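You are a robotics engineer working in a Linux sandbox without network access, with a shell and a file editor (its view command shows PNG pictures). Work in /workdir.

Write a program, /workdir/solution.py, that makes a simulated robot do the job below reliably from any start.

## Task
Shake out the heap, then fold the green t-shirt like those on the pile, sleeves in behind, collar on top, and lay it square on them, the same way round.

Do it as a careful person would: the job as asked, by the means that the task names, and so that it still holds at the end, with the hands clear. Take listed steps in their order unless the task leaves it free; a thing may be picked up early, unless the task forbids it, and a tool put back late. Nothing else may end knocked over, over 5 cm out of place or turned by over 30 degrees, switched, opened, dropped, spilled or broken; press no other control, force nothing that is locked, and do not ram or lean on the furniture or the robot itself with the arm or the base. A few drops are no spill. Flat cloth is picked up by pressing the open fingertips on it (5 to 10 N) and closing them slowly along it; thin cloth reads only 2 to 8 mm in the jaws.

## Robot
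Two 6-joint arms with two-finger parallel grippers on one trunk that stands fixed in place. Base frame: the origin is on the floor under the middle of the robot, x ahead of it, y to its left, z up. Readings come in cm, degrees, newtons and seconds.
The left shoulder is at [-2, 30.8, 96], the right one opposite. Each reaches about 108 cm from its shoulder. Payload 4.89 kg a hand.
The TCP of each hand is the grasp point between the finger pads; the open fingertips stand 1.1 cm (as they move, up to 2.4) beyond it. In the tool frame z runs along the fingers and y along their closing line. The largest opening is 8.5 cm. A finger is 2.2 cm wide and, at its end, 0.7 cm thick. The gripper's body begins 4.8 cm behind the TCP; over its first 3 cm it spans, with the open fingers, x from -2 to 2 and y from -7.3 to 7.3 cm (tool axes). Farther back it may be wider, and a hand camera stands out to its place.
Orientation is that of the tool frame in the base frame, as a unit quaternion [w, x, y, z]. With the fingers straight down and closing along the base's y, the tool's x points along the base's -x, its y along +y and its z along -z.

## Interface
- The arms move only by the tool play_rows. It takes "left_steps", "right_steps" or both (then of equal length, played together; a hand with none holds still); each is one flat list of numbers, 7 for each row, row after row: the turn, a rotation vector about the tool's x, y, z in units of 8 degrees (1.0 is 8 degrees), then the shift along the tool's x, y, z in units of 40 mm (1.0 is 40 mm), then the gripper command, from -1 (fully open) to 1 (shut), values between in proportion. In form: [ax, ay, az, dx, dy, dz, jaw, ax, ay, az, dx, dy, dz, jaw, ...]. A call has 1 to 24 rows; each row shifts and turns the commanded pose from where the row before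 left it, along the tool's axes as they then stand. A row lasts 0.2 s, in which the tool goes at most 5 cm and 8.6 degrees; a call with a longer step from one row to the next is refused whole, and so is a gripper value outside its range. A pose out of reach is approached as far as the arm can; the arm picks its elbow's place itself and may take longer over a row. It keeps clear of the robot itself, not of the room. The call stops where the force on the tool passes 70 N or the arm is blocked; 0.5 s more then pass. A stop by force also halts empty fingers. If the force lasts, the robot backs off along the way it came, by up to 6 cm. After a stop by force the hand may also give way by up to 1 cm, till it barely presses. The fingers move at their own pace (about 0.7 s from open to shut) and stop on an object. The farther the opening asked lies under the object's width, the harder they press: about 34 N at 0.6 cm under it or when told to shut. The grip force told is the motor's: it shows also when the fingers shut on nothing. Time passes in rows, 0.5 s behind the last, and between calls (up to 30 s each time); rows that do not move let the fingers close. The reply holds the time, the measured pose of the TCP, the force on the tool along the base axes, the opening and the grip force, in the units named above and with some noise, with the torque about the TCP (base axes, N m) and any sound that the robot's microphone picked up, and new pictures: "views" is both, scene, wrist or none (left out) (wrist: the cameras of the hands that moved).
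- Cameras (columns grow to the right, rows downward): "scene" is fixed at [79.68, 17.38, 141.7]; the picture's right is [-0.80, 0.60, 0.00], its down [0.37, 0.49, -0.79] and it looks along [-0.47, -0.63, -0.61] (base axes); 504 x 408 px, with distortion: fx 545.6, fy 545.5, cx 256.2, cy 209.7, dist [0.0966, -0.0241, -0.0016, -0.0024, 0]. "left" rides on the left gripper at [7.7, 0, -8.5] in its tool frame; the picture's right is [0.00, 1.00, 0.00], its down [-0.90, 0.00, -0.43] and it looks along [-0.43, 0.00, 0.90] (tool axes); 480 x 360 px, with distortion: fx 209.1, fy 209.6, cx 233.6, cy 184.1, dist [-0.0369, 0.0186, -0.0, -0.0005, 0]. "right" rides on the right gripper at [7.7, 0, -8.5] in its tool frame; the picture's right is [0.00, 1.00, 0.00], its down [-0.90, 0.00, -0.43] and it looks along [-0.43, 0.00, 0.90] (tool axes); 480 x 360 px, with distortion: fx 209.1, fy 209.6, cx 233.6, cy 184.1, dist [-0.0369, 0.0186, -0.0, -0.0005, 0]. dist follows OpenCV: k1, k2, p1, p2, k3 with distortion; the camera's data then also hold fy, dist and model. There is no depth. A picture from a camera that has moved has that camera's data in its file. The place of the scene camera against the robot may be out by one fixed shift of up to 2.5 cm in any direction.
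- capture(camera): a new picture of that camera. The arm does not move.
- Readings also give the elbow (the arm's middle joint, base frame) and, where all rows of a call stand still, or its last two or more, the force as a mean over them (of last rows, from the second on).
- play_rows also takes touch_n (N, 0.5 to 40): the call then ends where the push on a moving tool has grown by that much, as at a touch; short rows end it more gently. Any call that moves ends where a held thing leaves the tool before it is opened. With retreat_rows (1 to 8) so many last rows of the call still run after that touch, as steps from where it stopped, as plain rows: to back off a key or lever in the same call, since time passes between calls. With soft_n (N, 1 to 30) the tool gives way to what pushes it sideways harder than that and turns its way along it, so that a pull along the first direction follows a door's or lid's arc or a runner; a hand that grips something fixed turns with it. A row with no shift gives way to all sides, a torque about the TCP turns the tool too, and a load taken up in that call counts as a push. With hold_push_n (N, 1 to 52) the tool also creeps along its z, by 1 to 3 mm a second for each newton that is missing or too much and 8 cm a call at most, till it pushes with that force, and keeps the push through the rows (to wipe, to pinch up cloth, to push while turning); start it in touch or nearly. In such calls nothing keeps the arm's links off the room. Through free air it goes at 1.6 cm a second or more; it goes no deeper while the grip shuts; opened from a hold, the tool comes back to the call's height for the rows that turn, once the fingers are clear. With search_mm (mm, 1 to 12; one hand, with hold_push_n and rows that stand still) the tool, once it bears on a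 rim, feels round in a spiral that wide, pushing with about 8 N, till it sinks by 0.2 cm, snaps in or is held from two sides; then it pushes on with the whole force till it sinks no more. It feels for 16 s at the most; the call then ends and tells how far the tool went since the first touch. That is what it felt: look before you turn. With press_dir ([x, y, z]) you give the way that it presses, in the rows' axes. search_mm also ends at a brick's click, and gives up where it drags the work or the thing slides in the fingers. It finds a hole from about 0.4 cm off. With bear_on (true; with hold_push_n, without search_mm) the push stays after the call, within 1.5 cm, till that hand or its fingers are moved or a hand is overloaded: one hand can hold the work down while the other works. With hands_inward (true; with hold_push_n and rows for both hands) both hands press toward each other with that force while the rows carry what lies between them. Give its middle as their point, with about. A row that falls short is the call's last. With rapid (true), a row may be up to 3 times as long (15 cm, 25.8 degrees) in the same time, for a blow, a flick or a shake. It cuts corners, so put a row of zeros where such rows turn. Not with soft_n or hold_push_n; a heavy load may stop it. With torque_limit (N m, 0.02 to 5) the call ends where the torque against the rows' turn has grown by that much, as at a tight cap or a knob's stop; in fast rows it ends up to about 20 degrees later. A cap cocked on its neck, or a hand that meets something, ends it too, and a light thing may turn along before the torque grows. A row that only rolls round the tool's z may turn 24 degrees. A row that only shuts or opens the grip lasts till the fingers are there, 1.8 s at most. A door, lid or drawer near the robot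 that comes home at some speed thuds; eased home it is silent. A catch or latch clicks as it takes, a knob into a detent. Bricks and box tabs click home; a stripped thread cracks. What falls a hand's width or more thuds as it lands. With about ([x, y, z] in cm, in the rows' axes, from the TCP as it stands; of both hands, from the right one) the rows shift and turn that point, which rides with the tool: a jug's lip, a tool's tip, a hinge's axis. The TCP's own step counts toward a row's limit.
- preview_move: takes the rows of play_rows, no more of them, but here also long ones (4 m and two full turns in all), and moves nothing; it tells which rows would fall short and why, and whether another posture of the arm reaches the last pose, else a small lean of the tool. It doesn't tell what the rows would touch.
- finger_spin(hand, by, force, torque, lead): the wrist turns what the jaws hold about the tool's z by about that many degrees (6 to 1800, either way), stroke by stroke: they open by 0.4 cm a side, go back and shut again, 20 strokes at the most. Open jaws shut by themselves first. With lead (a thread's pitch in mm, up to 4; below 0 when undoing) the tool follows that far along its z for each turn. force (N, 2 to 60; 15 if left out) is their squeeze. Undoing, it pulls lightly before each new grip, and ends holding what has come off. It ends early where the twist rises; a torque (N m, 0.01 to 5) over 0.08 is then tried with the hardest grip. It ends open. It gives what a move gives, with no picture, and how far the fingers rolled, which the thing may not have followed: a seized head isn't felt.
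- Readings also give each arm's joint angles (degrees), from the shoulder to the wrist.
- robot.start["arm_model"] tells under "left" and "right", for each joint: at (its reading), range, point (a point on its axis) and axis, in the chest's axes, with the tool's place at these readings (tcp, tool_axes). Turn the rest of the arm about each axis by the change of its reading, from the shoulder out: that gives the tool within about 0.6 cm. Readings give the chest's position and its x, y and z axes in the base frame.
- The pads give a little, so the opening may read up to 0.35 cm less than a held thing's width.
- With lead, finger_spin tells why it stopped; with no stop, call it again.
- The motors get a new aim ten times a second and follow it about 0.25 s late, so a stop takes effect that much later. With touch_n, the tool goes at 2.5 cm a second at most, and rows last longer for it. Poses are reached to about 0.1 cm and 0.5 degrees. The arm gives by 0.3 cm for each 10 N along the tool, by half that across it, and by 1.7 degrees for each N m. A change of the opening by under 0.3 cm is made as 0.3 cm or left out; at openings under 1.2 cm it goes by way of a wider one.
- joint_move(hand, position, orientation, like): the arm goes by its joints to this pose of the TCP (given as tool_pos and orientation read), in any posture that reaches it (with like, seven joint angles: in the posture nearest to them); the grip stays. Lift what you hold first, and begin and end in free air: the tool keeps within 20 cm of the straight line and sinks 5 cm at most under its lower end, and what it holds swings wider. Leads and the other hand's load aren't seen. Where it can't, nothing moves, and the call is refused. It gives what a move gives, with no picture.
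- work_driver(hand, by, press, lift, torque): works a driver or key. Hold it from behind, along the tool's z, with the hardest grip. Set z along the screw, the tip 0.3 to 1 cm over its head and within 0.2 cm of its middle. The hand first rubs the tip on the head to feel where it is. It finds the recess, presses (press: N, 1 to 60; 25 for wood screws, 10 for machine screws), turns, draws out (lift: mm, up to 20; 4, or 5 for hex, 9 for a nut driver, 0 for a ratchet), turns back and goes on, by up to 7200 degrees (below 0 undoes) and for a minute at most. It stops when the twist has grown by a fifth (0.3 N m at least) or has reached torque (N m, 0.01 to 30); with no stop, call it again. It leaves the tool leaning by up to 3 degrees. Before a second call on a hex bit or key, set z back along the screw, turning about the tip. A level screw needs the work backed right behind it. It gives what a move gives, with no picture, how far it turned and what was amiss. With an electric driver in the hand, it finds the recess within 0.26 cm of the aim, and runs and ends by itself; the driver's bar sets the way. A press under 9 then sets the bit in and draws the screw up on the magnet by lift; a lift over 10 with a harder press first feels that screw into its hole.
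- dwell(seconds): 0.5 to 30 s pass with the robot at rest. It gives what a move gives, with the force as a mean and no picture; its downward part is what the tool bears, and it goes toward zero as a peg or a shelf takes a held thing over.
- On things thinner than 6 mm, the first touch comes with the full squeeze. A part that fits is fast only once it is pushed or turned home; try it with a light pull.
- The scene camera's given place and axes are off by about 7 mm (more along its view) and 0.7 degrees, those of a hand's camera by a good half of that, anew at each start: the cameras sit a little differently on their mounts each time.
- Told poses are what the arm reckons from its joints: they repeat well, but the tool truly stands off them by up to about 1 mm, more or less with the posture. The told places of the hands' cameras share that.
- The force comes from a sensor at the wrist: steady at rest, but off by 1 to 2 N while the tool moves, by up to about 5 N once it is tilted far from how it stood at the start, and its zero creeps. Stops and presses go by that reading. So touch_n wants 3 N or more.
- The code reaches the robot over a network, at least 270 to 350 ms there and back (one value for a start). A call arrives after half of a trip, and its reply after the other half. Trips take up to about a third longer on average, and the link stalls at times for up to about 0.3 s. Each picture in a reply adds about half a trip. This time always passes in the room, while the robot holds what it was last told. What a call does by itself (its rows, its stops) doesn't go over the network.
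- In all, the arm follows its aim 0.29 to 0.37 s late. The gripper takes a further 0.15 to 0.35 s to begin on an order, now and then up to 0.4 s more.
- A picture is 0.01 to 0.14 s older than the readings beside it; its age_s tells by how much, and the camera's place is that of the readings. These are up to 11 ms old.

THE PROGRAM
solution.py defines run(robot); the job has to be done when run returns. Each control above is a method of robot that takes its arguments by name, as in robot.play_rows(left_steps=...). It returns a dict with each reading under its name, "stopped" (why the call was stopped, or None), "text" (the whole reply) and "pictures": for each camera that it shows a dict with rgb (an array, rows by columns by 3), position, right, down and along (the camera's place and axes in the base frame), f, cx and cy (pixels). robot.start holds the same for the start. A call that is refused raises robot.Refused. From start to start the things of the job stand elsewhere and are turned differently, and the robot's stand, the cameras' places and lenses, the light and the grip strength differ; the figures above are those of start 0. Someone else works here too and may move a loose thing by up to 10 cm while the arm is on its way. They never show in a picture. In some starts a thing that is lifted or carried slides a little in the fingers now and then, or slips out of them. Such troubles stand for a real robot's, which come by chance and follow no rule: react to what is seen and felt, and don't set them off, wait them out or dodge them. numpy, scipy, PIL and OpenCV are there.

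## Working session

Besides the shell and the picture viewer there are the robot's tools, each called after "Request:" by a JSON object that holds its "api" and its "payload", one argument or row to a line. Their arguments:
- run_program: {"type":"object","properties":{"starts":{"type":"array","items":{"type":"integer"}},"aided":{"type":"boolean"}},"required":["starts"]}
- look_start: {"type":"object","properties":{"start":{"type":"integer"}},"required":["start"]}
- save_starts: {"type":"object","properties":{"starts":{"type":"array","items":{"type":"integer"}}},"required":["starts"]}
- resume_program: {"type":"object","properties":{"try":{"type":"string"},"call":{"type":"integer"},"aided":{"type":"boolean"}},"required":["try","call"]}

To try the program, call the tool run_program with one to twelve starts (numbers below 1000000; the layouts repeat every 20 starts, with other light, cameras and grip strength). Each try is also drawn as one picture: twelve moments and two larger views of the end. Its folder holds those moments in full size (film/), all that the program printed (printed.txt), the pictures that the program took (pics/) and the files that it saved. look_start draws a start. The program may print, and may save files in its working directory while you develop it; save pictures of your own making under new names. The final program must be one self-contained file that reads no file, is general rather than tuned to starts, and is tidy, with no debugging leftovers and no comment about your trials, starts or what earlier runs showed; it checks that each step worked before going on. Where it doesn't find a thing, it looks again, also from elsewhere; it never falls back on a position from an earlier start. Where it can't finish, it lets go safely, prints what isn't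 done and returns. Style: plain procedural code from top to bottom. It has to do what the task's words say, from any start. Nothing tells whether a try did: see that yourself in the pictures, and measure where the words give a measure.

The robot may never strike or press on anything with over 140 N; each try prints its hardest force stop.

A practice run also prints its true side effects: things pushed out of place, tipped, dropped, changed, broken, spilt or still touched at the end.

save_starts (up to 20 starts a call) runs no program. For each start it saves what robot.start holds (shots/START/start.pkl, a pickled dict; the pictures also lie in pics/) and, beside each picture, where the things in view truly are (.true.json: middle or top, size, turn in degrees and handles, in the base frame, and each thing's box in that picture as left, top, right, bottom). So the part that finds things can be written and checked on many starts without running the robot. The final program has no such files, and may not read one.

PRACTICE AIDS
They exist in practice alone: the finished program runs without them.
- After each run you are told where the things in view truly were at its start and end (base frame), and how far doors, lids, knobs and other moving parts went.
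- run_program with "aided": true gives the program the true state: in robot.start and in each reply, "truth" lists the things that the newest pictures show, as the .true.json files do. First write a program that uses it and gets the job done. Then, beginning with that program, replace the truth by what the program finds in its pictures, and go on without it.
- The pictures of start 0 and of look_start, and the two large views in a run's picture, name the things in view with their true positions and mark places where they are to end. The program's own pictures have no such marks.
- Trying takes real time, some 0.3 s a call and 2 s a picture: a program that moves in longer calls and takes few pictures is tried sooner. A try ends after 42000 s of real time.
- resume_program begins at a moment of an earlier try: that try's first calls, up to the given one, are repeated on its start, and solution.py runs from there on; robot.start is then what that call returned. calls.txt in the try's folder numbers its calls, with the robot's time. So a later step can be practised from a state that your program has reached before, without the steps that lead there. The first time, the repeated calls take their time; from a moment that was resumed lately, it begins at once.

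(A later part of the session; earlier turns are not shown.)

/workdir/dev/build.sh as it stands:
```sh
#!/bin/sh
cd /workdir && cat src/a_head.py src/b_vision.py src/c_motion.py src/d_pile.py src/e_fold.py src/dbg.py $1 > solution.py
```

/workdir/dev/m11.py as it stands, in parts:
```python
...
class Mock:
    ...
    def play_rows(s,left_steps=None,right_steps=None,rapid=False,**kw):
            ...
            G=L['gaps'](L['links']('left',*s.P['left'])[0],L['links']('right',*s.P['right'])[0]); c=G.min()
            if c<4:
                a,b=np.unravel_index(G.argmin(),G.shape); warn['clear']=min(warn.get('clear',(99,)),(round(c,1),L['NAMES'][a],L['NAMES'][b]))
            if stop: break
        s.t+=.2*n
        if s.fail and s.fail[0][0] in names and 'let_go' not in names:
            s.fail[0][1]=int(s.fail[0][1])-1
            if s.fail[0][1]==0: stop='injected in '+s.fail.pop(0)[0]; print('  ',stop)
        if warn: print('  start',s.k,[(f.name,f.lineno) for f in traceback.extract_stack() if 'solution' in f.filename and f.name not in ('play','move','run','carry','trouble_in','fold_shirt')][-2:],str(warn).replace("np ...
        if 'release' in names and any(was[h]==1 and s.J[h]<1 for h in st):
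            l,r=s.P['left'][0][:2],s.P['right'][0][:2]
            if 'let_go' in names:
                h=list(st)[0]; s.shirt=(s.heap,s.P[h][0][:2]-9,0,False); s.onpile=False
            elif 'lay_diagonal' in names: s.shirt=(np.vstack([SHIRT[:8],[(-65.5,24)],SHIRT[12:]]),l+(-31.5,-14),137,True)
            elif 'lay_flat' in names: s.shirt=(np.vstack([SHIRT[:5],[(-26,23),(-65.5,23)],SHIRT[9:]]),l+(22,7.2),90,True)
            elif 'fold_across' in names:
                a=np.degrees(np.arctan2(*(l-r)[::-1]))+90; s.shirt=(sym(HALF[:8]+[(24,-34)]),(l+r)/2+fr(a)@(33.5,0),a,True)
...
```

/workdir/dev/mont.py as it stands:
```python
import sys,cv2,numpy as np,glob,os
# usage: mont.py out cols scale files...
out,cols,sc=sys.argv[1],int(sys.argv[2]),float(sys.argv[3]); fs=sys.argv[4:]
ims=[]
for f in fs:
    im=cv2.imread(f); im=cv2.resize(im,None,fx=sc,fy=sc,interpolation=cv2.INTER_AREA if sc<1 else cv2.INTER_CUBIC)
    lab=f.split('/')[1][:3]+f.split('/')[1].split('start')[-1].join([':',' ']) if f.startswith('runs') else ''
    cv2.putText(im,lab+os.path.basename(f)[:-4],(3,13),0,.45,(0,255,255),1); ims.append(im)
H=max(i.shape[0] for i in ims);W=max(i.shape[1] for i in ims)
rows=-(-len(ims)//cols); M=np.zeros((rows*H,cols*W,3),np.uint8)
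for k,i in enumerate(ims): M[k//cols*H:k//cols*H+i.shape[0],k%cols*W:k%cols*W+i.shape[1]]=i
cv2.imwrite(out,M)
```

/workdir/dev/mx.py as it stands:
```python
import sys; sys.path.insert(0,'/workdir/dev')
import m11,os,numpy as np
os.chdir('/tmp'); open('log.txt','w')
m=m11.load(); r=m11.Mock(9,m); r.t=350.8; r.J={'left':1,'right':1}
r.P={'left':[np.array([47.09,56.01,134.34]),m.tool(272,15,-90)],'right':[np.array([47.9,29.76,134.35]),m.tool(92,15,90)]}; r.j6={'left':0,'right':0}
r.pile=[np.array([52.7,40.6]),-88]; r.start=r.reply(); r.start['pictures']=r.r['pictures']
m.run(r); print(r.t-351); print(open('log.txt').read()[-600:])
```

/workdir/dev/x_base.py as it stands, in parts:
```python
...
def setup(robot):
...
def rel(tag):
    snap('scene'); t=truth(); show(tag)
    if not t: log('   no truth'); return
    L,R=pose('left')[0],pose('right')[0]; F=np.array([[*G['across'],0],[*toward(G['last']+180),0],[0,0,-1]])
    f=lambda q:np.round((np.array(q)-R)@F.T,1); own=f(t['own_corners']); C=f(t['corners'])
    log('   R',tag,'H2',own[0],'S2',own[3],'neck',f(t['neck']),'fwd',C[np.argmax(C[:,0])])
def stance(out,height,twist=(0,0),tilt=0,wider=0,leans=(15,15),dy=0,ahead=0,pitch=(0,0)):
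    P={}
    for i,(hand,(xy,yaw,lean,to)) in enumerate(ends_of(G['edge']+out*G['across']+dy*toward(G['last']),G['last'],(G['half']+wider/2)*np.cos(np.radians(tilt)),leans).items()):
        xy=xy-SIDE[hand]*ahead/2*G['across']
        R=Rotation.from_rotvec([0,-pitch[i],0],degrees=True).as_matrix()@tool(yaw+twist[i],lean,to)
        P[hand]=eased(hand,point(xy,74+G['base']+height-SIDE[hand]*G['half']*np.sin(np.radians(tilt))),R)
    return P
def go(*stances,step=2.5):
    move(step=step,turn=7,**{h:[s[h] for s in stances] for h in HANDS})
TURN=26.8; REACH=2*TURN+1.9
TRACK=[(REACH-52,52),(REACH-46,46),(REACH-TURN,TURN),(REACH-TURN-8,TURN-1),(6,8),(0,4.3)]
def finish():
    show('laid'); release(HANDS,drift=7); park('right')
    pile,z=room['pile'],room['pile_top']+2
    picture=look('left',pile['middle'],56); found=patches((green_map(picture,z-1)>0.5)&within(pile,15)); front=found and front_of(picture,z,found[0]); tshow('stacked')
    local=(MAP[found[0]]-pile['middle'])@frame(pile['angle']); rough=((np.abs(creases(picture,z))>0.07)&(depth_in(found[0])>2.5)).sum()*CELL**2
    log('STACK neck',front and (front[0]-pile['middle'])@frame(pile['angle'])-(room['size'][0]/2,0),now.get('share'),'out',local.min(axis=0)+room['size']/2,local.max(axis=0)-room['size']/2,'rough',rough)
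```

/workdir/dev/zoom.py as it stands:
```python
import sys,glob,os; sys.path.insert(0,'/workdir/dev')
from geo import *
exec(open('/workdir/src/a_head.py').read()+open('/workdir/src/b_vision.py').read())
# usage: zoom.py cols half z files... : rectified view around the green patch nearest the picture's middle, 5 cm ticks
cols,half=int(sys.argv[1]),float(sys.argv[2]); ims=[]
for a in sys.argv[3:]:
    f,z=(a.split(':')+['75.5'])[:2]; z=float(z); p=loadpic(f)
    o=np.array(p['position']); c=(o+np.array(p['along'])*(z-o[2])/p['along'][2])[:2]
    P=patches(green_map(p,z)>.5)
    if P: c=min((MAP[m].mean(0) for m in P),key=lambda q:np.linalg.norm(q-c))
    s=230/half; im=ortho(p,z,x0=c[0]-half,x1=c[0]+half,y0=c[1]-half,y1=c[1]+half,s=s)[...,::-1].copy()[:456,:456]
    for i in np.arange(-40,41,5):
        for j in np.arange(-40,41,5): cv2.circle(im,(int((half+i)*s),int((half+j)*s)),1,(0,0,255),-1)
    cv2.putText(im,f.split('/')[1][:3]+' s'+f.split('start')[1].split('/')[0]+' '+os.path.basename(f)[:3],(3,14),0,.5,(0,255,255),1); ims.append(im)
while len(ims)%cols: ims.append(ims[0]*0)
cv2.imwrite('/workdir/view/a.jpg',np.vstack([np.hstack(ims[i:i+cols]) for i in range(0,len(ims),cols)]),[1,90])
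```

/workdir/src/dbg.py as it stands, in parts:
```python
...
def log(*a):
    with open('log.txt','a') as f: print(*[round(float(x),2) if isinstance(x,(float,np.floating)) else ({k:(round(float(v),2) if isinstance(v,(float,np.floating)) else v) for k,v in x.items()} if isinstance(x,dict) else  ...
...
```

```bash
cd /workdir; tail -12 solution.py; ls runs | tail -3
```

```text
    pile,z=room['pile'],room['pile_top']+2
    picture=look('left',pile['middle'],56); found=patches((green_map(picture,z-1)>0.5)&within(pile,15)); front=found and front_of(picture,z,found[0]); tshow('stacked')
    local=(MAP[found[0]]-pile['middle'])@frame(pile['angle']); rough=((np.abs(creases(picture,z))>0.07)&(depth_in(found[0])>2.5)).sum()*CELL**2
    log('STACK neck',front and (front[0]-pile['middle'])@frame(pile['angle'])-(room['size'][0]/2,0),now.get('share'),'out',local.min(axis=0)+room['size']/2,local.max(axis=0)-room['size']/2,'rough',rough)
def run(robot):
    setup(robot); rel('over'); snap('right')
    for o,h in [(REACH-46,46),(REACH-36,36),(REACH-TURN,TURN),(REACH-TURN-8,TURN-1),(13,16),(6,8)]:
        go(stance(o,h)); rel(f'at {o:.0f} {h:.0f}'); snap('right')
    go(stance(12,20),stance(14,40),stance(REACH-52,56)); rel('again')
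    o=REACH-52
    for tag,kw in (('tw+25',dict(twist=(0,25))),('tw-25',dict(twist=(0,-25))),('tw0',{}),('pitch+',dict(pitch=(0,25))),('pitch-',dict(pitch=(0,-25))),('p0',{}),('tilt20',dict(tilt=20)),('level',{}),('wide',dict(wider=1.2)),('w0',{})):
        go(stance(o,56,**kw)); now['reading']=robot.dwell(seconds=.5); rel(tag)
016_start34
016_start36
016_start39
```

```bash
cd /workdir; sed -i "s/('pitch-',dict(pitch=(0,-25))),//" dev/x1.py; cat dev/x_base.py dev/x1.py > /tmp/x.py; dev/build.sh /tmp/x.py; python3 dev/mx.py | head -3
```

```text
  start 9 [('go', 1094)] {'right far': ((87.5), [49.0, 30.0, 132.0])}
58.89999999999998
] F[0.0, 0.0, 0.0] gap 0.6 g 30
```

Request:
{"api": "resume_program", "payload": {
  "try": "016_start29",
  "call": 115,
  "aided": true
}}

```text
start 29: the program ran to its end; ended at 407 s after 49 calls; force stops 0; side effects: pile board was pushed out of place; crew tee is still touched; picture: runs/017_start29/film.png
truly, at the start (base frame, cm): green t-shirt middle [51.3, -4.8, 78.1], its own corners (two of the hem, then the upper outer ends) [[63.8, -8.8, 74.3], [49.1, -6.7, 74.2], [63.7, 2.4, 74.1], [57.4, -13.7, 74.1]], the middle of its top edge [39.6, 1.5, 74.8], 13% lying open
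truly, at the end (base frame, cm): green t-shirt middle [45.3, 41.6, 115.7], its own corners (two of the hem, then the upper outer ends) [[45.3, 30.8, 92.7], [45.6, 31.8, 130.7], [42.8, 35.2, 115.3], [47.7, 34.0, 86.7]], the middle of its top edge [45.0, 26.1, 120.6], 8% lying open
```

```bash
cd /workdir; cut -c1-200 runs/017_start29/log.txt; ls runs/017_start29/pics | grep png; python3 dev/mont.py view/a.jpg 4 0.95 $(ls runs/017_start29/pics/*scene.png | tail -17 | head -8)
```

```text
STATE 351 350.8
over t 350.8 | l [47.11, 56.01, 134.33] F[0.5, -0.6, -0.4] gap 0.72 g 9.9 | r [47.91, 29.75, 134.35] F[-1.7, -0.1, -0.9] gap 0.76 g 17.0
   R over H2 [ 0.1 -0.3 40.9] S2 [ 1.7 -5.3 47.1] neck [-0.3  1.7 13.4] fwd [ 7.2  0.9 26. ]
at 10 46 t 353.9 | l [50.47, 56.19, 124.32] F[-0.4, 0.6, -0.3] gap 0.72 g 10.2 | r [51.37, 29.82, 124.32] F[-0.8, 0.8, -1.0] gap 0.76 g 17.3
   R at 10 46 H2 [-0.3 -0.8 41.7] S2 [ 0.2 -4.9 45.4] neck [-1.3  2.8 13.8] fwd [4.5 4.  6.2]
at 20 36 t 357.0 | l [60.51, 56.4, 114.22] F[0.0, 0.3, -0.2] gap 0.72 g 10.0 | r [61.36, 30.22, 114.24] F[-1.1, -0.2, 0.1] gap 0.76 g 17.6
   R at 20 36 H2 [-8.9 -0.7 35.2] S2 [-9.8 -4.8 35.3] neck [-0.4  2.8 14.2] fwd [4.6 3.9 6.7]
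at 29 27 t 360.2 | l [69.66, 56.77, 105.04] F[-0.5, 0.8, 0.0] gap 0.72 g 10.3 | r [70.58, 30.48, 105.0] F[-1.4, -0.6, -0.5] gap 0.72 g 17.1
   R at 29 27 H2 [-18.3  -0.8  26. ] S2 [-19.   -4.9  26.1] neck [ 2.   3.  14.2] fwd [3.9 5.7 7.7]
at 21 26 t 362.9 | l [61.69, 56.51, 104.12] F[0.1, 0.7, -0.8] gap 0.72 g 9.8 | r [62.58, 30.31, 104.0] F[-0.6, 0.2, -0.6] gap 0.72 g 17.7
   R at 21 26 H2 [-10.3  -0.7  25. ] S2 [-11.   -4.8  25.1] neck [ 2.2  2.8 14.9] fwd [ 8.7 -0.7 24.7]
at 13 16 t 366.0 | l [53.91, 56.24, 94.29] F[-0.8, -0.1, 0.2] gap 0.72 g 10.1 | r [54.8, 29.97, 94.25] F[-0.6, -0.2, -0.2] gap 0.72 g 16.9
   R at 13 16 H2 [-2.4 -0.8 15.2] S2 [-3.2 -4.8 15.3] neck [ 7.3  3.2 12.5] fwd [14.3  3.1 16.7]
at 6 8 t 368.9 | l [46.98, 56.0, 86.23] F[-0.2, 0.3, 0.0] gap 0.72 g 9.7 | r [47.87, 29.72, 86.23] F[-0.1, 0.5, 0.7] gap 0.72 g 17.1
   R at 6 8 H2 [ 4.5 -0.8  7.2] S2 [ 3.7 -4.9  7.3] neck [11.9  3.3  7.1] fwd [20.   3.9  7.2]
again t 375.4 | l [44.25, 55.97, 134.24] F[-0.1, 0.1, -0.3] gap 0.72 g 9.8 | r [45.14, 29.83, 134.18] F[-1.5, 0.1, -0.9] gap 0.72 g 16.8
   R again H2 [-1.4 -0.1 40.8] S2 [ 0.9 -4.5 47. ] neck [-0.   2.9 13.6] fwd [5.5 3.5 5.5]
tw+25 t 379.0 | l [44.51, 55.96, 134.21] F[-0.3, -1.1, -1.3] gap 0.72 g 10.0 | r [45.4, 29.71, 134.25] F[-1.7, -0.5, -0.8] gap 0.72 g 17.5
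   R tw+25 H2 [-1.9 -0.2 41.2] S2 [ 1.  -4.4 47.3] neck [ 2.2  3.7 13.2] fwd [6.5 3.8 6.5]
tw-25 t 383.4 | l [44.56, 55.94, 134.28] F[-0.4, -0.7, -0.2] gap 0.72 g 10.2 | r [45.34, 29.65, 134.21] F[-0.8, 0.2, -1.3] gap 0.72 g 17.2
   R tw-25 H2 [-0.6 -0.5 41.2] S2 [ 2.  -3.9 47.2] neck [-2.3  2.  13.7] fwd [  5.1 -25.7  37.4]
tw0 t 387.0 | l [44.45, 55.89, 134.24] F[-0.4, 0.1, -0.5] gap 0.72 g 9.8 | r [45.43, 29.68, 134.24] F[-1.8, -0.2, -0.8] gap 0.72 g 17.1
   R tw0 H2 [-1.4 -0.4 41.1] S2 [ 1.5 -4.1 47.2] neck [-0.5  3.3 13.4] fwd [5.2 4.1 5.2]
pitch+ t 390.5 | l [44.49, 55.97, 134.22] F[-0.1, -0.1, 0.8] gap 0.72 g 10.0 | r [45.39, 29.63, 134.31] F[-1.1, 0.1, -0.9] gap 0.72 g 17.3
   R pitch+ H2 [-0.1 -0.3 41.5] S2 [ 2.9 -3.3 47.5] neck [ 1.   4.8 13.3] fwd [  4.8 -25.6  37.7]
p0 t 394.1 | l [44.5, 55.96, 134.21] F[-0.1, -0.2, 0.3] gap 0.72 g 9.7 | r [45.31, 29.65, 134.2] F[-0.8, 0.2, -0.7] gap 0.72 g 16.2
   R p0 H2 [-1.3 -0.7 41.3] S2 [ 1.4 -4.2 47.3] neck [-0.5  3.1 13.6] fwd [5.4 3.8 5.4]
tilt20 t 397.3 | l [44.49, 55.06, 129.8] F[-0.2, -0.6, 0.8] gap 0.72 g 9.5 | r [45.36, 30.52, 138.66] F[-1.7, 0.8, -1.9] gap 0.72 g 16.8
   R tilt20 H2 [ 5.9 -2.1 40.6] S2 [ 3.1 -4.2 46.9] neck [ 1.1  3.1 13.2] fwd [4.8 4.8 6.6]
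level t 400.4 | l [44.51, 55.89, 134.23] F[0.4, 0.8, -0.7] gap 0.72 g 9.9 | r [45.38, 29.62, 134.31] F[-1.4, 0.4, 0.0] gap 0.72 g 17.0
   R level H2 [ 0.4 -1.  41.4] S2 [ 2.7 -4.5 47.5] neck [-0.1  3.5 13.6] fwd [5.3 4.  5.1]
wide t 403.4 | l [44.4, 56.58, 134.2] F[0.7, -1.2, -0.3] gap 0.72 g 9.7 | r [45.44, 29.08, 134.24] F[-1.5, 1.3, -0.7] gap 0.72 g 17.3
   R wide H2 [-0.4 -1.8 41.5] S2 [ 1.9 -4.9 47.5] neck [-0.7  3.5 13.6] fwd [4.9 4.1 5.3]
w0 t 406.4 | l [44.52, 55.89, 134.23] F[0.5, -0.2, -0.4] gap 0.72 g 10.1 | r [45.35, 29.64, 134.2] F[-1.3, 0.0, -0.5] gap 0.72 g 16.9
   R w0 H2 [-0.  -1.2 41.5] S2 [ 2.6 -4.3 47.5] neck [-0.5  3.5 13.6] fwd [5.2 4.  5.1]
148_scene.png
149_scene.png
150_right.png
152_scene.png
153_right.png
155_scene.png
156_right.png
158_scene.png
159_right.png
161_scene.png
162_right.png
164_scene.png
165_right.png
167_scene.png
168_right.png
170_scene.png
173_scene.png
176_scene.png
179_scene.png
182_scene.png
185_scene.png
188_scene.png
191_scene.png
194_scene.png
197_scene.png
```

View /workdir/view/a.jpg

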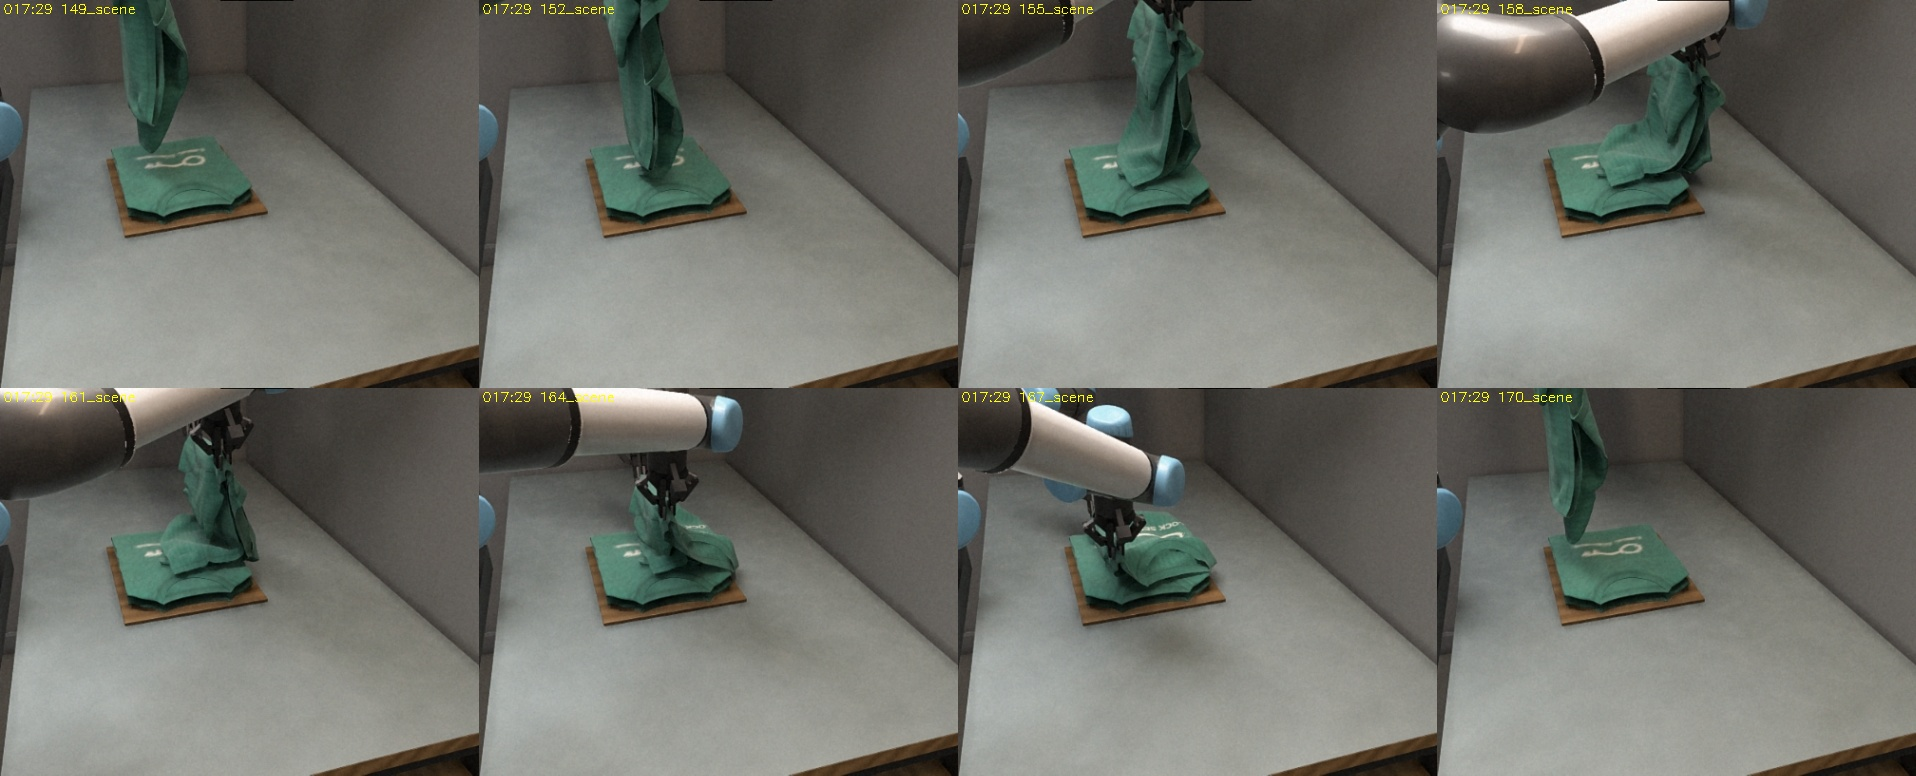

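```bash
cd /workdir; python3 - <<'E'
import cv2,numpy as np
D='runs/017_start29/pics/'
a=[cv2.resize(cv2.imread(D+f'{k}_scene.png')[0:250,90:330],None,fx=2,fy=2,interpolation=cv2.INTER_CUBIC) for k in (149,155,158,161)]
b=[cv2.resize(cv2.imread(D+f'{k}_scene.png')[0:250,90:330],None,fx=2,fy=2,interpolation=cv2.INTER_CUBIC) for k in (164,167,170,176)]
c=[cv2.imread(D+f'{k}_right.png') for k in (150,162,165,168)]
cv2.imwrite('view/a.jpg',np.vstack([np.hstack(a),np.hstack(b),np.hstack(c)]))
E
```

```text
(no output)
```

View /workdir/view/a.jpg

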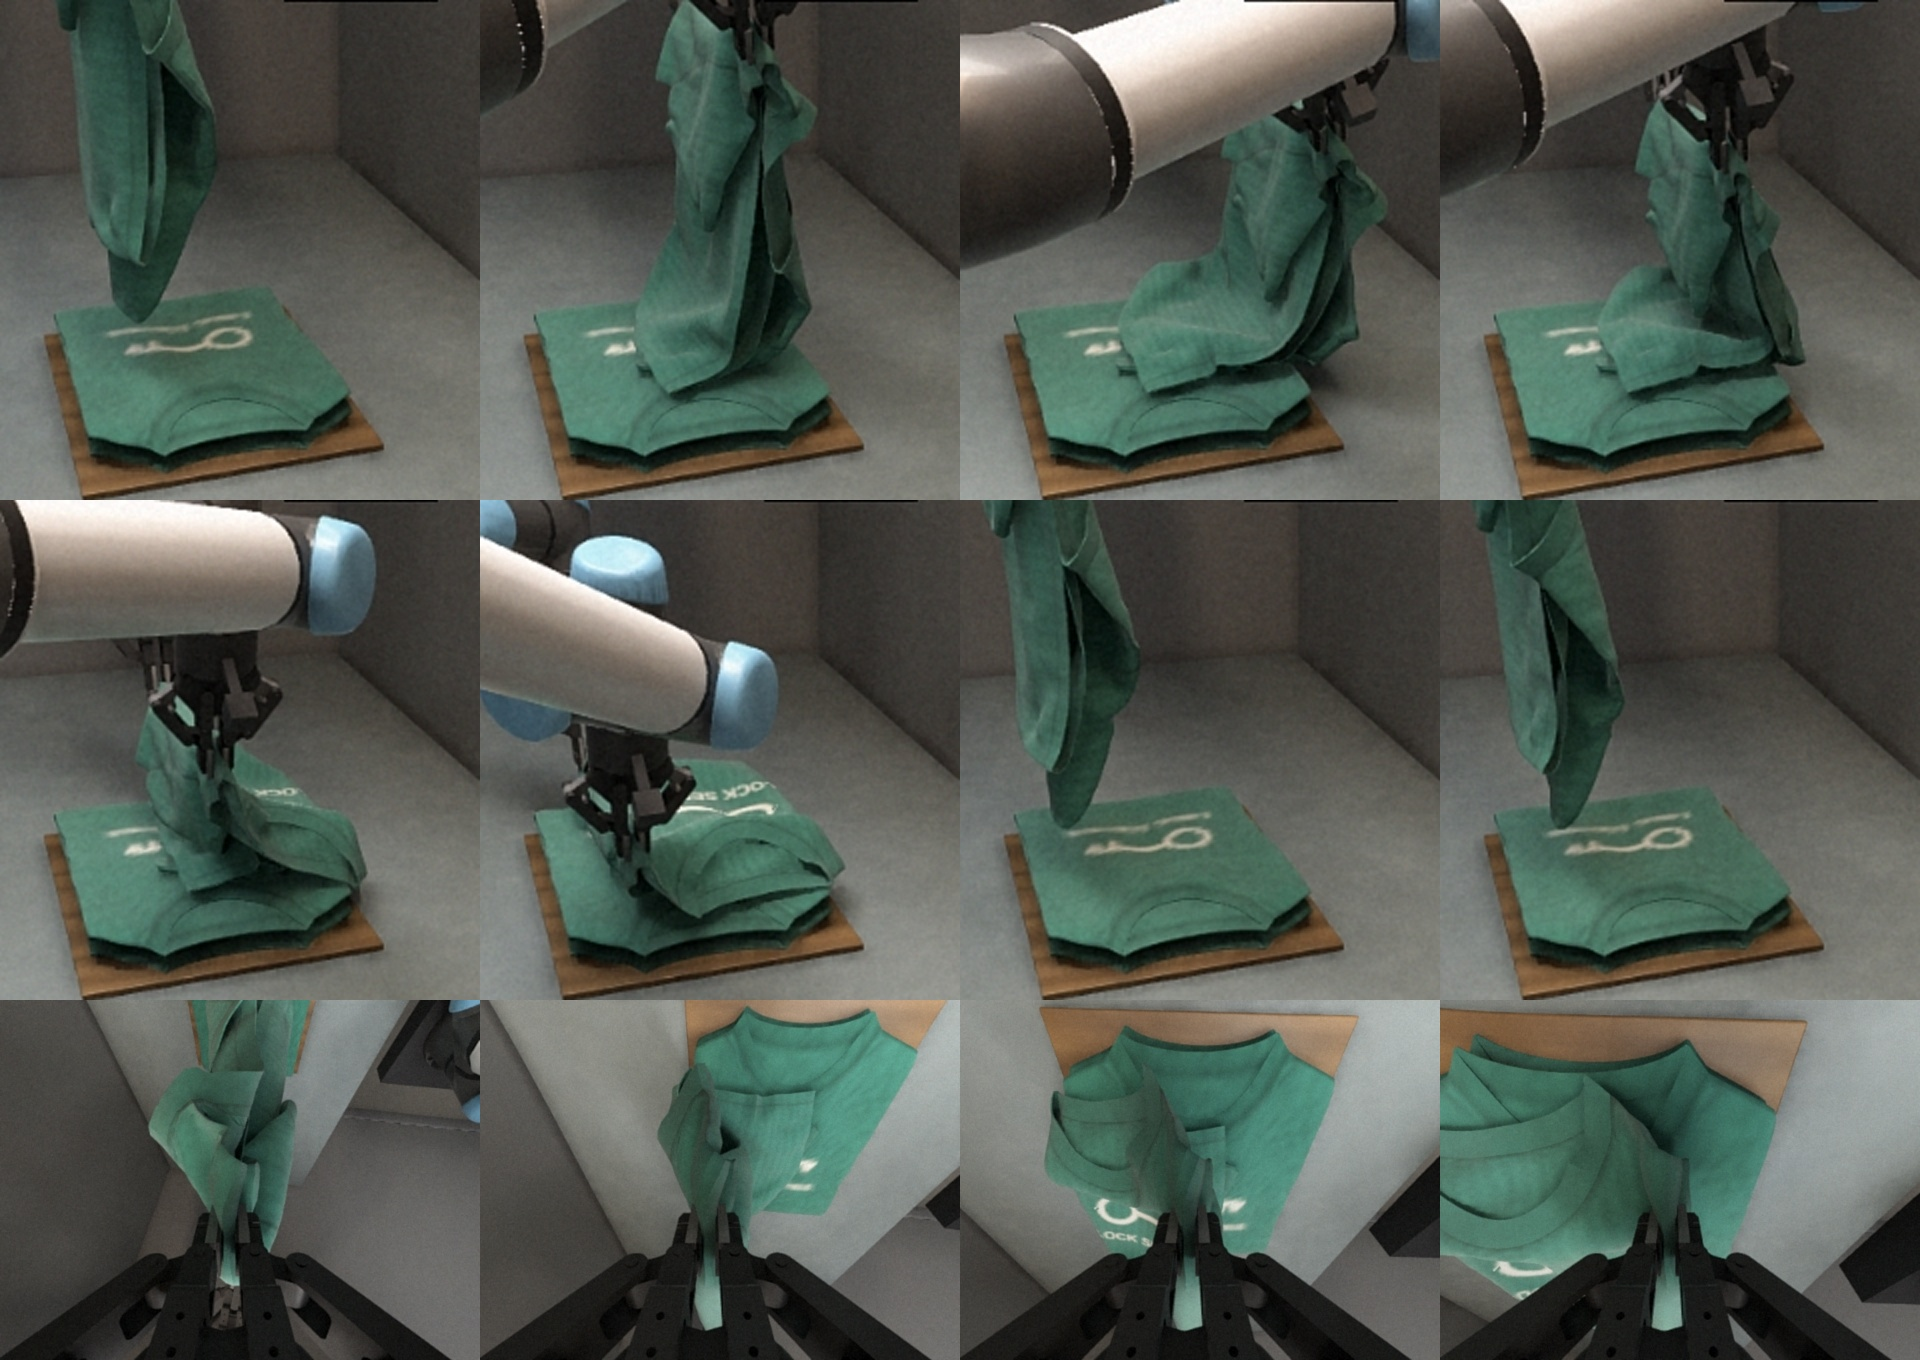

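```bash
cd /workdir; cat > dev/h2.py <<'E'
import sys,re,ast,numpy as np,glob
np.set_printoptions(precision=1,suppress=True,linewidth=250)
def T(t):
    return (np.array(ast.literal_eval(re.search(r'own (\[\[.*?\]\])',t).group(1))),np.array(ast.literal_eval(re.search(r'neck (\[.*?\])',t).group(1))),np.array(ast.literal_eval(re.search(r'corners (\[\[.*?\]\])',t).group(1))))
def hands(l): return [np.array(ast.literal_eval(x)) for x in re.findall(r'[lr] (\[[^\]]*\])',l)]
for d in sys.argv[1:]:
    L=open(d+'/log.txt').read().split('\n')
    io=[i for i,l in enumerate(L) if l.startswith('over')]
    if not io: continue
    i=io[0]; it=max(k for k in range(i) if L[k].startswith('   T') ); own,neck,C=T(L[it])
    e=own[3][:2]-own[2][:2]; e/=np.linalg.norm(e); F=np.array([[e[1],-e[0]],e]); f=lambda q:(np.array(q)[...,:2]-neck[:2])@F.T
    P=[l for l in L[it:i] if l.startswith('pinched')]
    fold=f(C); fold=fold[fold[:,0]<-25]
    h=hands(L[i]); o2,n2,C2=T(L[i+1])
    print(d[5:],L[it][5:10],'hem',f(own[:2]).ravel(),'fold',fold.ravel(),'| L',f(hands(P[-1])[0]),'R',[(f(hands(p)[1]).round(1).tolist(),re.findall(r'gap ([\d.]+)',p)[1]) for p in P],'neck',np.round([n2[0]-h[1][0],h[1][1]-n2[1],h[1][2]-n2[2]],1),[l[5:60] for l in L if l.startswith('HALF')][:1] if 0 else '')
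E
python3 dev/h2.py runs/015* runs/016*; grep -h -E "^(FLAT|HALF)" runs/016*/log.txt | sed 's/np.float64//g' | cut -c1-50 | head -0
```

```text
015_start0 half  hem [  5.8  25.2   7.6 -20.4] fold [] | L [-21.1 -14.9] R [([5.2, -13.6], '0.39')] neck [ 0.1 -3.5 13.5] 
015_start1 half  hem [ -6.8  16.3  -1.6 -20.2] fold [-33.6  21.  -28.3 -26.2] | L [-28.8 -16.6] R [([-2.4, -14.2], '0.4')] neck [ 1.   2.8 13.7] 
015_start11 half  hem [  8.3  25.6   9.  -18.9] fold [] | L [-19.3 -14.6] R [([6.6, -15.6], '0.41')] neck [ 0.4 -4.2 16.2] 
015_start12 half  hem [ -2.3  23.2  -0.5 -22.5] fold [-29.9 -25.2 -32.5  20.2] | L [-30.2 -18.3] R [([-2.6, -15.9], '0.68')] neck [ 3.9  2.7 14. ] 
015_start13 half  hem [  3.5  23.1   4.  -16.9] fold [-25.5 -21.4] | L [-24.1 -12.2] R [([-0.9, -17.5], '0.4')] neck [ 2.1  2.4 17. ] 
015_start14 half  hem [ -8.   21.    1.6 -15.3] fold [-32.6  21.6] | L [-25.7 -20.1] R [([3.3, -12.4], '0.32')] neck [ 2.9 -1.4 13.7] 
015_start16 half  hem [  1.2  22.1  -0.8 -18.3] fold [-32.3  20.5 -29.2 -26.8] | L [-28.1 -17.4] R [([0.5, -10.6], '0.48')] neck [ 4.7 -2.5  7.8] 
015_start19 half  hem [  4.7  24.6   8.9 -19.6] fold [] | L [-20.5 -15.5] R [([4.9, -15.0], '0.76')] neck [ 0.3 -2.6 15.1] 
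015_start3 half  hem [  1.2  23.9   2.3 -20.4] fold [-29.   20.9] | L [-27.  -12.6] R [([-4.1, -19.6], '0.53')] neck [ 1.5 -0.1 19.3] 
015_start6 half  hem [ -5.2  23.6  -1.5 -21.2] fold [-33.   21.9 -30.6 -26.1] | L [-29.6 -17.6] R [([-2.9, -15.0], '0.64')] neck [ 3.2  2.8 12.9] 
015_start8 half  hem [ -4.9  24.1  -2.1 -20.4] fold [-34.3  18.8 -29.7 -27. ] | L [-28.3 -20.3] R [([-1.7, -14.9], '0.53')] neck [ 4.8  1.6 11.7] 
015_start9 half  hem [  2.4  21.5  -0.4 -21.8] fold [-26.7 -21.9] | L [-26.2 -15.3] R [([1.4, -11.6], '0.43')] neck [ 2.  -1.7 10.5] 
016_start20 front hem [ -6.   26.1  -1.  -20.3] fold [-34.6  20.6 -30.6 -25.7] | L [-31.5 -15.6] R [([-3.9, -14.9], '0.72')] neck [ 2.8  3.  13.2] 
016_start21 front hem [ -8.4  24.8  -4.6 -19.6] fold [-36.7  20.2 -31.  -26. ] | L [-31.3 -15.6] R [([-0.7, -12.8], '0.4'), ([-2.1, -13.2], '0.44'), ([-3.6, -13.4], '0.76')] neck [ 2.3  4.2 11.4] 
016_start26 front hem [-13.5  23.8  -6.4 -20.2] fold [-35.9  20.9 -31.8 -24.6] | L [-32.5 -13.7] R [([-2.3, -13.3], '0.43'), ([-3.8, -13.2], '0.49')] neck [ 3.   2.8 10.4] 
016_start28 front hem [ -4.1  24.2  -6.8 -18.4] fold [-33.8  20.5 -31.4 -26.7] | L [-31.2 -15.6] R [([-0.6, -14.0], '0.36'), ([-2.2, -14.1], '0.44'), ([-3.7, -14.2], '0.76')] neck [-0.9  2.8 11.6] 
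016_start29 front hem [-12.6  24.9  -7.3 -17.4] fold [-34.9  23.8 -31.7 -23.5] | L [-32.6 -13.8] R [([-5.6, -14.5], '0.44'), ([-7.1, -14.7], '0.76')] neck [-0.3  1.8 13.4] 
016_start31 front hem [-15.   24.3  -4.6 -19.7] fold [-29.7 -28.2 -36.2  17.4] | L [-30.3 -16.8] R [([-3.5, -14.0], '0.67')] neck [-1.1  1.3 11.5] 
016_start32 front hem [ -8.6  26.   -2.7 -20.6] fold [-36.3  20.  -31.2 -25.5] | L [-30.5 -16.5] R [([-0.7, -13.6], '0.44'), ([-2.3, -13.7], '0.6')] neck [ 0.8  4.  12. ] 
016_start33 front hem [ -7.4  21.2  -4.2 -17.2] fold [-34.6  21.7 -30.7 -25.4] | L [-30.  -15.9] R [([-2.4, -13.5], '0.65')] neck [ 3.5  2.1 11.8] 
016_start34 front hem [-11.   23.4  -5.4 -18.7] fold [-35.3  19.6 -30.7 -26.2] | L [-31.5 -15.9] R [([-1.4, -14.0], '0.49')] neck [-0.2  1.8 13.6] 
016_start36 front hem [ -5.6  25.2  -0.5 -17.6] fold [-35.2  18.7 -28.3 -27.6] | L [-29.2 -17.7] R [([1.3, -14.0], '0.08'), ([1.8, -13.9], '0.12'), ([0.1, -14.1], '0.64')] neck [1.2 1.5 6.9] 
016_start39 front hem [-11.9  19.   -4.5 -21. ] fold [-30.5 -26.9 -35.7  18.2] | L [-30.7 -16.5] R [([-3.4, -14.3], '0.56')] neck [-2.3  1.4 12.3] 
```

```bash
cd /workdir; for s in 20 21 26 28 29 31 32 33 34 36 39; do echo "== $s $(grep VAR runs/016_start$s/log.txt | cut -c1-60)"; grep -E "^(FLAT|HALF)" runs/016_start$s/log.txt | python3 -c "
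import sys,re
for l in sys.stdin: print('   ',re.sub(r'(\d+\.\d)\d+',r'\1',l.replace('np.float64','').replace('(','').replace(')','')).strip())"; grep -E "^   neck" runs/016_start$s/log.txt; done
```

```text
== 20 VAR 0 {'leans': (0, 0), 'opening': 7, 'once': True}
    FLAT -23.1 22.0 [-66.1, -1.9, -65.3, 0.1, -64.9, -1.8]
    HALF [-34.2, -1.5, -34.4, 0.1, -34.8, -0.1, -34.7, -0.7, -34.7, -2.7] -25.0, 23.6 clear 19.0
   neck [-1.07  0.18] turn 2.36 out [-3.04 -1.68] [1.45 1.11] rough 0.69
== 21 VAR 1 {'leans': (15, 33), 'opening': 5.5, 'once': True}
    FLAT -23.1 22.3 [-66.0, -2.5, -65.0, -0.8, -63.8, -2.5]
    HALF [-34.0, -2.5, -33.9, -0.1, -34.0, 0.3, -34.4, -1.0, -34.5, -3.4] -22.2, 24.1 clear 17.5
   neck [-0.08 -1.89] turn -2.44 out [-1.33 -0.79] [2.03 1.64] rough 0.31
== 26 VAR 6 {'leans': (15, 33), 'opening': 7, 'once': True}
    FLAT -22.9 20.2 [-65.6, -2.2, -64.4, -0.3, -63.5, -2.5]
    HALF [-34.0, -2.8, -34.5, -0.1, -35.0, 0.1, -34.6, -0.6, -34.2, -3.6] -23.9, 23.5 clear 22.7
== 28 VAR 8 {'leans': (15, 33), 'opening': 5.5, 'once': True}
    FLAT -22.9 21.9 [-65.7, -2.6, -65.0, -0.6, -64.4, -2.8]
    HALF [-34.0, -3.3, -34.1, -0.6, -33.8, -0.2, -33.5, -0.6, -33.3, -2.0] -23.9, 23.4 clear 28.2
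   neck [-0.33 -2.71] turn -3.0 out [-1.64 -1.13] [0.8  1.15] rough 0.0
== 29 VAR 9 {'leans': (0, 0), 'opening': 5.5, 'once': True}
    FLAT -22.5 22.7 [-66.2, -2.9, -65.1, -0.6, -63.7, -2.5]
    HALF [-34.6, -2.9, -35.0, -0.0, -35.2, 0.0, -34.7, -1.0, -34.3, -3.9] -24.1, 23.8 clear 19.0
== 31 VAR 11 {'leans': (0, 0), 'opening': 7, 'once': True}
    FLAT -22.9 20.8 [-66.0, -2.2, -65.5, -0.7, -64.9, -2.4]
    HALF [-34.6, -3.3, -35.0, -0.5, -35.0, -0.2, -35.1, -0.8, -34.7, -3.2] -23.9, 23.5 clear 34.0
   neck [0.49 0.1 ] turn -2.33 out [-2.14 -0.51] [0.86 2.71] rough 2.81
== 32 VAR 12 {'leans': (15, 33), 'opening': 5.5, 'once': True}
    FLAT -23.1 22.4 [-66.3, -2.5, -66.3, -0.5, -65.5, -2.3]
    HALF [-34.4, -2.6, -34.6, -0.2, -34.6, -0.2, -34.2, -0.8, -34.1, -3.0] -23.9, 24.5 clear 18.5
   neck [ 0.87 -2.23] turn -4.49 out [-0.22 -0.97] [2.39 1.72] rough 0.0
== 33 VAR 13 {'leans': (0, 0), 'opening': 5.5, 'once': True}
    FLAT -22.8 21.8 [-65.6, -2.1, -65.3, -0.3, -64.2, -2.1]
    HALF [-34.1, -2.4, -34.0, -0.2, -33.8, -0.2, -33.6, -0.5, -33.4, -2.4] -22.0, 25.5 clear 19.0
   neck [-0.38 -0.19] turn -0.94 out [-1.18 -1.02] [0.88 1.79] rough 0.0
== 34 VAR 14 {'leans': (15, 33), 'opening': 7, 'once': True}
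    FLAT -23.0 21.7 [-65.8, -2.5, -64.7, -0.4, -63.9, -2.1]
    HALF [-34.5, -3.0, -34.7, -0.6, -34.7, -0.3, -34.5, -0.7, -34.2, -2.8] -24.3, 23.8 clear 18.5
   neck [ 0.02 -0.56] turn -0.29 out [-1.39 -0.45] [1.24 1.11] rough 1.62
== 36 VAR 16 {'leans': (15, 33), 'opening': 7, 'once': True}
    FLAT -22.8 20.6 [-65.6, -2.3, -64.4, -0.4, -63.4, -2.1]
    HALF [-33.7, -3.0, -33.4, -0.6, -33.1, -0.4, -33.0, -0.6, -33.1, -1.5] -21.5, 24.8 clear 24.0
== 39 VAR 19 {'leans': (0, 0), 'opening': 7, 'once': True}
    FLAT -22.9 21.6 [-65.4, -2.4, -64.9, -0.4, -63.2, -2.4]
    HALF [-34.4, -2.7, -34.6, -0.3, -34.5, 0.0, -33.9, -0.6, -33.3, -3.3] -24.2, 22.5 clear 23.7
   neck [-0.39 -0.06] turn 1.8 out [-2.33 -0.55] [1.05 1.57] rough 1.31
```

```bash
cd /workdir; python3 - <<'E'
import cv2,numpy as np
D='runs/017_start29/pics/'
tags='over again tw+25 tw-25 tw0 pitch+ p0 tilt20 level wide w0 w0'.split()
ims=[]
for k,t in zip((149,170,173,176,179,182,185,188,191,194,197,197),tags):
    im=cv2.resize(cv2.imread(D+f'{k}_scene.png')[0:200,90:240],None,fx=2,fy=2,interpolation=cv2.INTER_CUBIC); cv2.putText(im,t,(180,20),0,.7,(0,255,255),2); ims.append(im)
cv2.imwrite('view/a.jpg',np.vstack([np.hstack(ims[:6]),np.hstack(ims[6:])]))
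E
```

```text
(no output)
```

View /workdir/view/a.jpg

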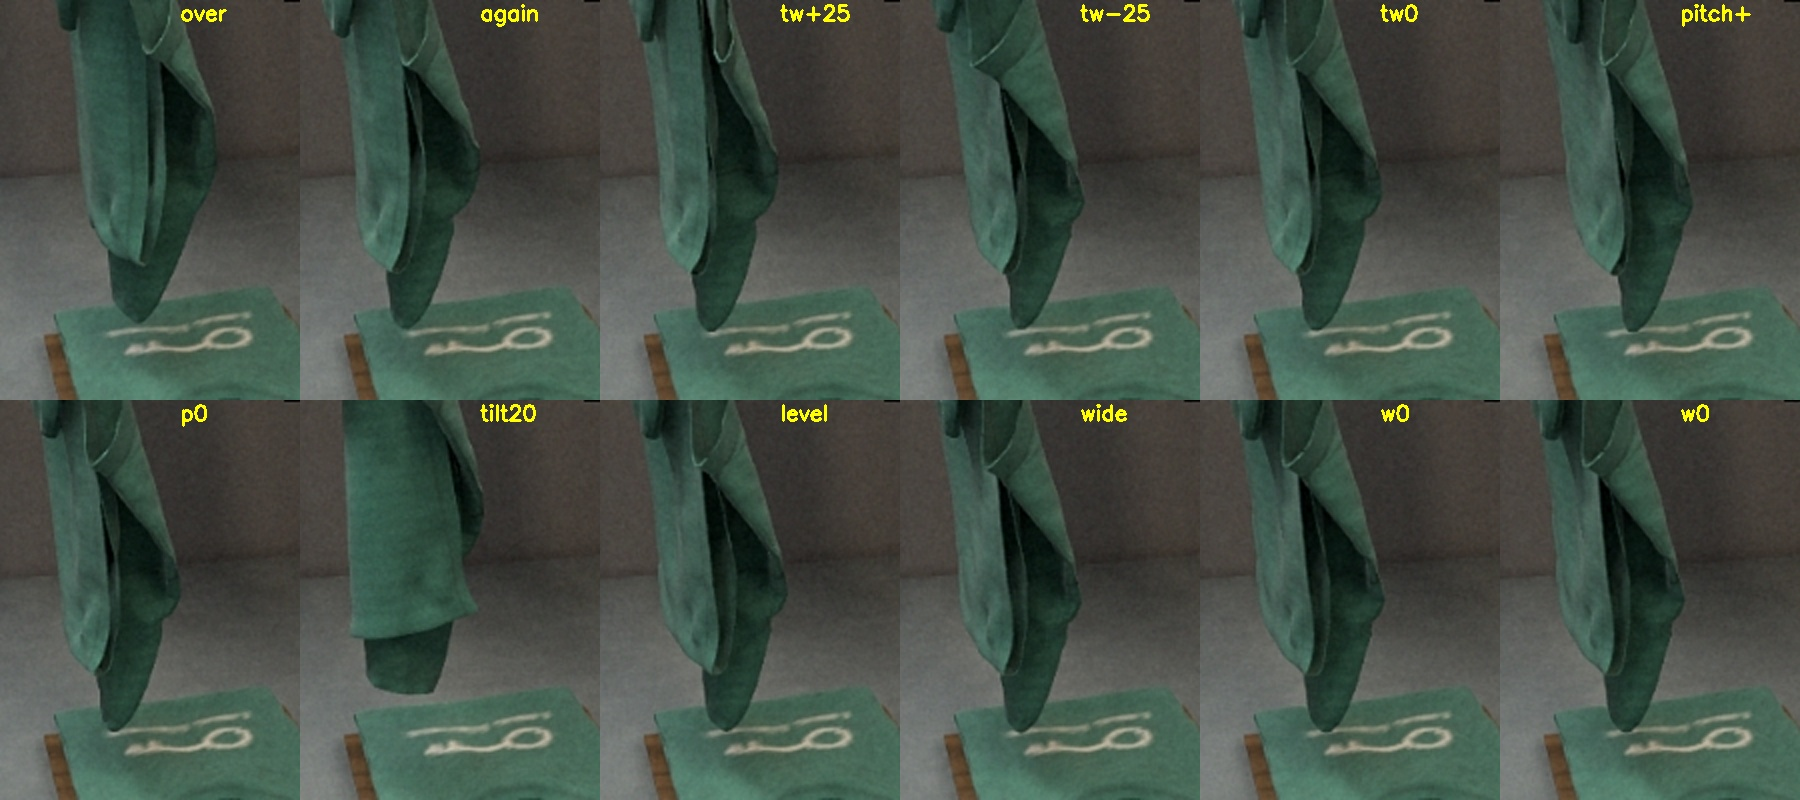

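```bash
cd /workdir; cat > dev/x2.py <<'E'
def run(robot):
    setup(robot); rel('over')
    o=REACH-52
    for tag,kw in (('tilt-7',dict(tilt=-7)),('tilt-14',dict(tilt=-14)),('level',{}),('lean40',dict(leans=(15,40))),('lean-10',dict(leans=(15,-10)))):
        go(stance(o,56,**kw)); rel(tag)
    go(stance(o,52,dy=8),stance(REACH-46,46,dy=8),stance(REACH-40,40,dy=7)); rel('touch')
    go(stance(REACH-33,33,dy=1),stance(REACH-TURN,TURN,dy=-2)); rel('turn')
    go(*[stance(*t) for t in TRACK[3:]]); rel('down')
    finish()
E
cat dev/x_base.py dev/x2.py > /tmp/x.py; dev/build.sh /tmp/x.py; python3 dev/mx.py | head -5
```

```text
  start 9 [('go', 1094)] {'right far': ((86.2), [47.0, 30.0, 134.0])}
34.89999999999992
0.0] gap 0.6 g 30 | r [57.12, 37.07, 118.24] F[0.0, 0.0, 0.0] gap 0.6 g 30
   no truth
turn t 368.8 | l [69.73, 54.78, 105.04] F[0.0, 0.0, 0.0] gap 0.6 g 30 | r [70.62, 28.54, 105.04] F[0.0, 0.0, 0.0] gap 0.6 g 30
```

Request:
{"api": "resume_program", "payload": {
  "try": "016_start29",
  "call": 115,
  "aided": true
}}

```text
start 29: the program ran to its end; ended at 385 s after 22 calls; force stops 0; side effects: pile board was pushed out of place; picture: runs/018_start29/film.png
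truly, at the start (base frame, cm): green t-shirt middle [51.3, -4.8, 78.1], its own corners (two of the hem, then the upper outer ends) [[63.8, -8.8, 74.3], [49.1, -6.7, 74.2], [63.7, 2.4, 74.1], [57.4, -13.7, 74.1]], the middle of its top edge [39.6, 1.5, 74.8], 13% lying open
truly, at the end (base frame, cm): green t-shirt middle [52.5, 43.3, 80.4], its own corners (two of the hem, then the upper outer ends) [[52.8, 37.9, 79.0], [43.0, 30.6, 79.5], [57.6, 35.6, 80.9], [47.7, 43.2, 78.9]], the middle of its top edge [54.7, 25.9, 79.0], 25% lying open; folded green t-shirt middle [53.8, 40.2, 77.8], turned -179.0 degrees; folded green t-shirt middle [54.2, 39.9, 75.9], turned 180.0 degrees
```

```bash
cd /workdir; cat > dev/xv.py <<'E'
import cv2,numpy as np,sys,glob,re,os
D=sys.argv[1]; tags=[l.split(' H2')[0][5:] for l in open(D+'/log.txt') if l.startswith('   R')]
fs=sorted(glob.glob(D+'/pics/*scene.png'))[-len(tags):]; ims=[]
for f,t in zip(fs,tags):
    im=cv2.resize(cv2.imread(f)[0:250,90:320],None,fx=1.65,fy=1.65,interpolation=cv2.INTER_CUBIC); cv2.putText(im,t,(220,20),0,.7,(0,255,255),2); ims.append(im)
l=sorted(glob.glob(D+'/pics/*left.png'))
if l:
    os.system(f'python3 dev/zoom.py 1 24 {l[-1]}:81'); ims.append(cv2.resize(cv2.imread('view/a.jpg'),ims[0].shape[1::-1]))
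while len(ims)%5: ims.append(ims[0]*0)
cv2.imwrite('view/a.jpg',np.vstack([np.hstack(ims[i:i+5]) for i in range(0,len(ims),5)]))
os.system(f"grep -E '^   R|STACK|T stacked' {D}/log.txt")
E
python3 dev/xv.py runs/018_start29
```

```text
   R over H2 [ 0.1 -0.3 40.9] S2 [ 1.7 -5.3 47.1] neck [-0.3  1.7 13.4] fwd [ 7.2  0.9 26. ]
   R tilt-7 H2 [-1.8 -5.4 41.3] S2 [ 1.2 -9.8 47.2] neck [-0.7  3.  13.7] fwd [5.1 3.7 5.9]
   R tilt-14 H2 [ -0.7 -10.8  40.5] S2 [  3.9 -15.1  45.8] neck [-1.2  2.7 13.9] fwd [4.7 3.5 6.6]
   R level H2 [ 0.3 -0.8 41.2] S2 [ 2.1 -5.8 47.3] neck [-0.4  3.2 13.4] fwd [5.4 3.8 5.3]
   R lean40 H2 [-0.2  0.1 40.7] S2 [ 1.7 -4.6 47. ] neck [-1.7  1.8 13.2] fwd [4.6 3.3 5.6]
   R lean-10 H2 [ 0.3 -0.  41.6] S2 [ 3.3 -3.9 47.7] neck [-0.2  4.2 13.3] fwd [5.5 4.8 4.9]
   R touch H2 [-3.9 -1.2 39.2] S2 [-9.2 -6.6 39.3] neck [-0.1  3.3 13.4] fwd [5.5 3.7 5.5]
   R turn H2 [-17.2 -10.   26. ] S2 [-22.3 -15.5  26.1] neck [ 1.8  1.4 14.9] fwd [3.6 5.4 8.2]
   R down H2 [11.2 -8.1  3.7] S2 [  6.3 -13.6   3.8] neck [12.3  3.7  3.7] fwd [ 24.6 -28.6   1.2]
   T stacked own [[52.8, 37.9, 79.0], [43.0, 30.6, 79.5], [57.6, 35.6, 80.9], [47.7, 43.2, 78.9]] neck [54.7, 25.9, 79.0] open 0.25 top 83.7 corners [[39.6, 57.6, 80.3], [40.3, 24.5, 81.0], [62.4, 26.6, 79.0], [65.5, 58.9, 81.4]]
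STACK neck None (np.float64(0.6), np.float64(0.375), np.float32(65.86389)) out [-1.42 -0.89] [ 0.77 -0.08] rough 23.19
```

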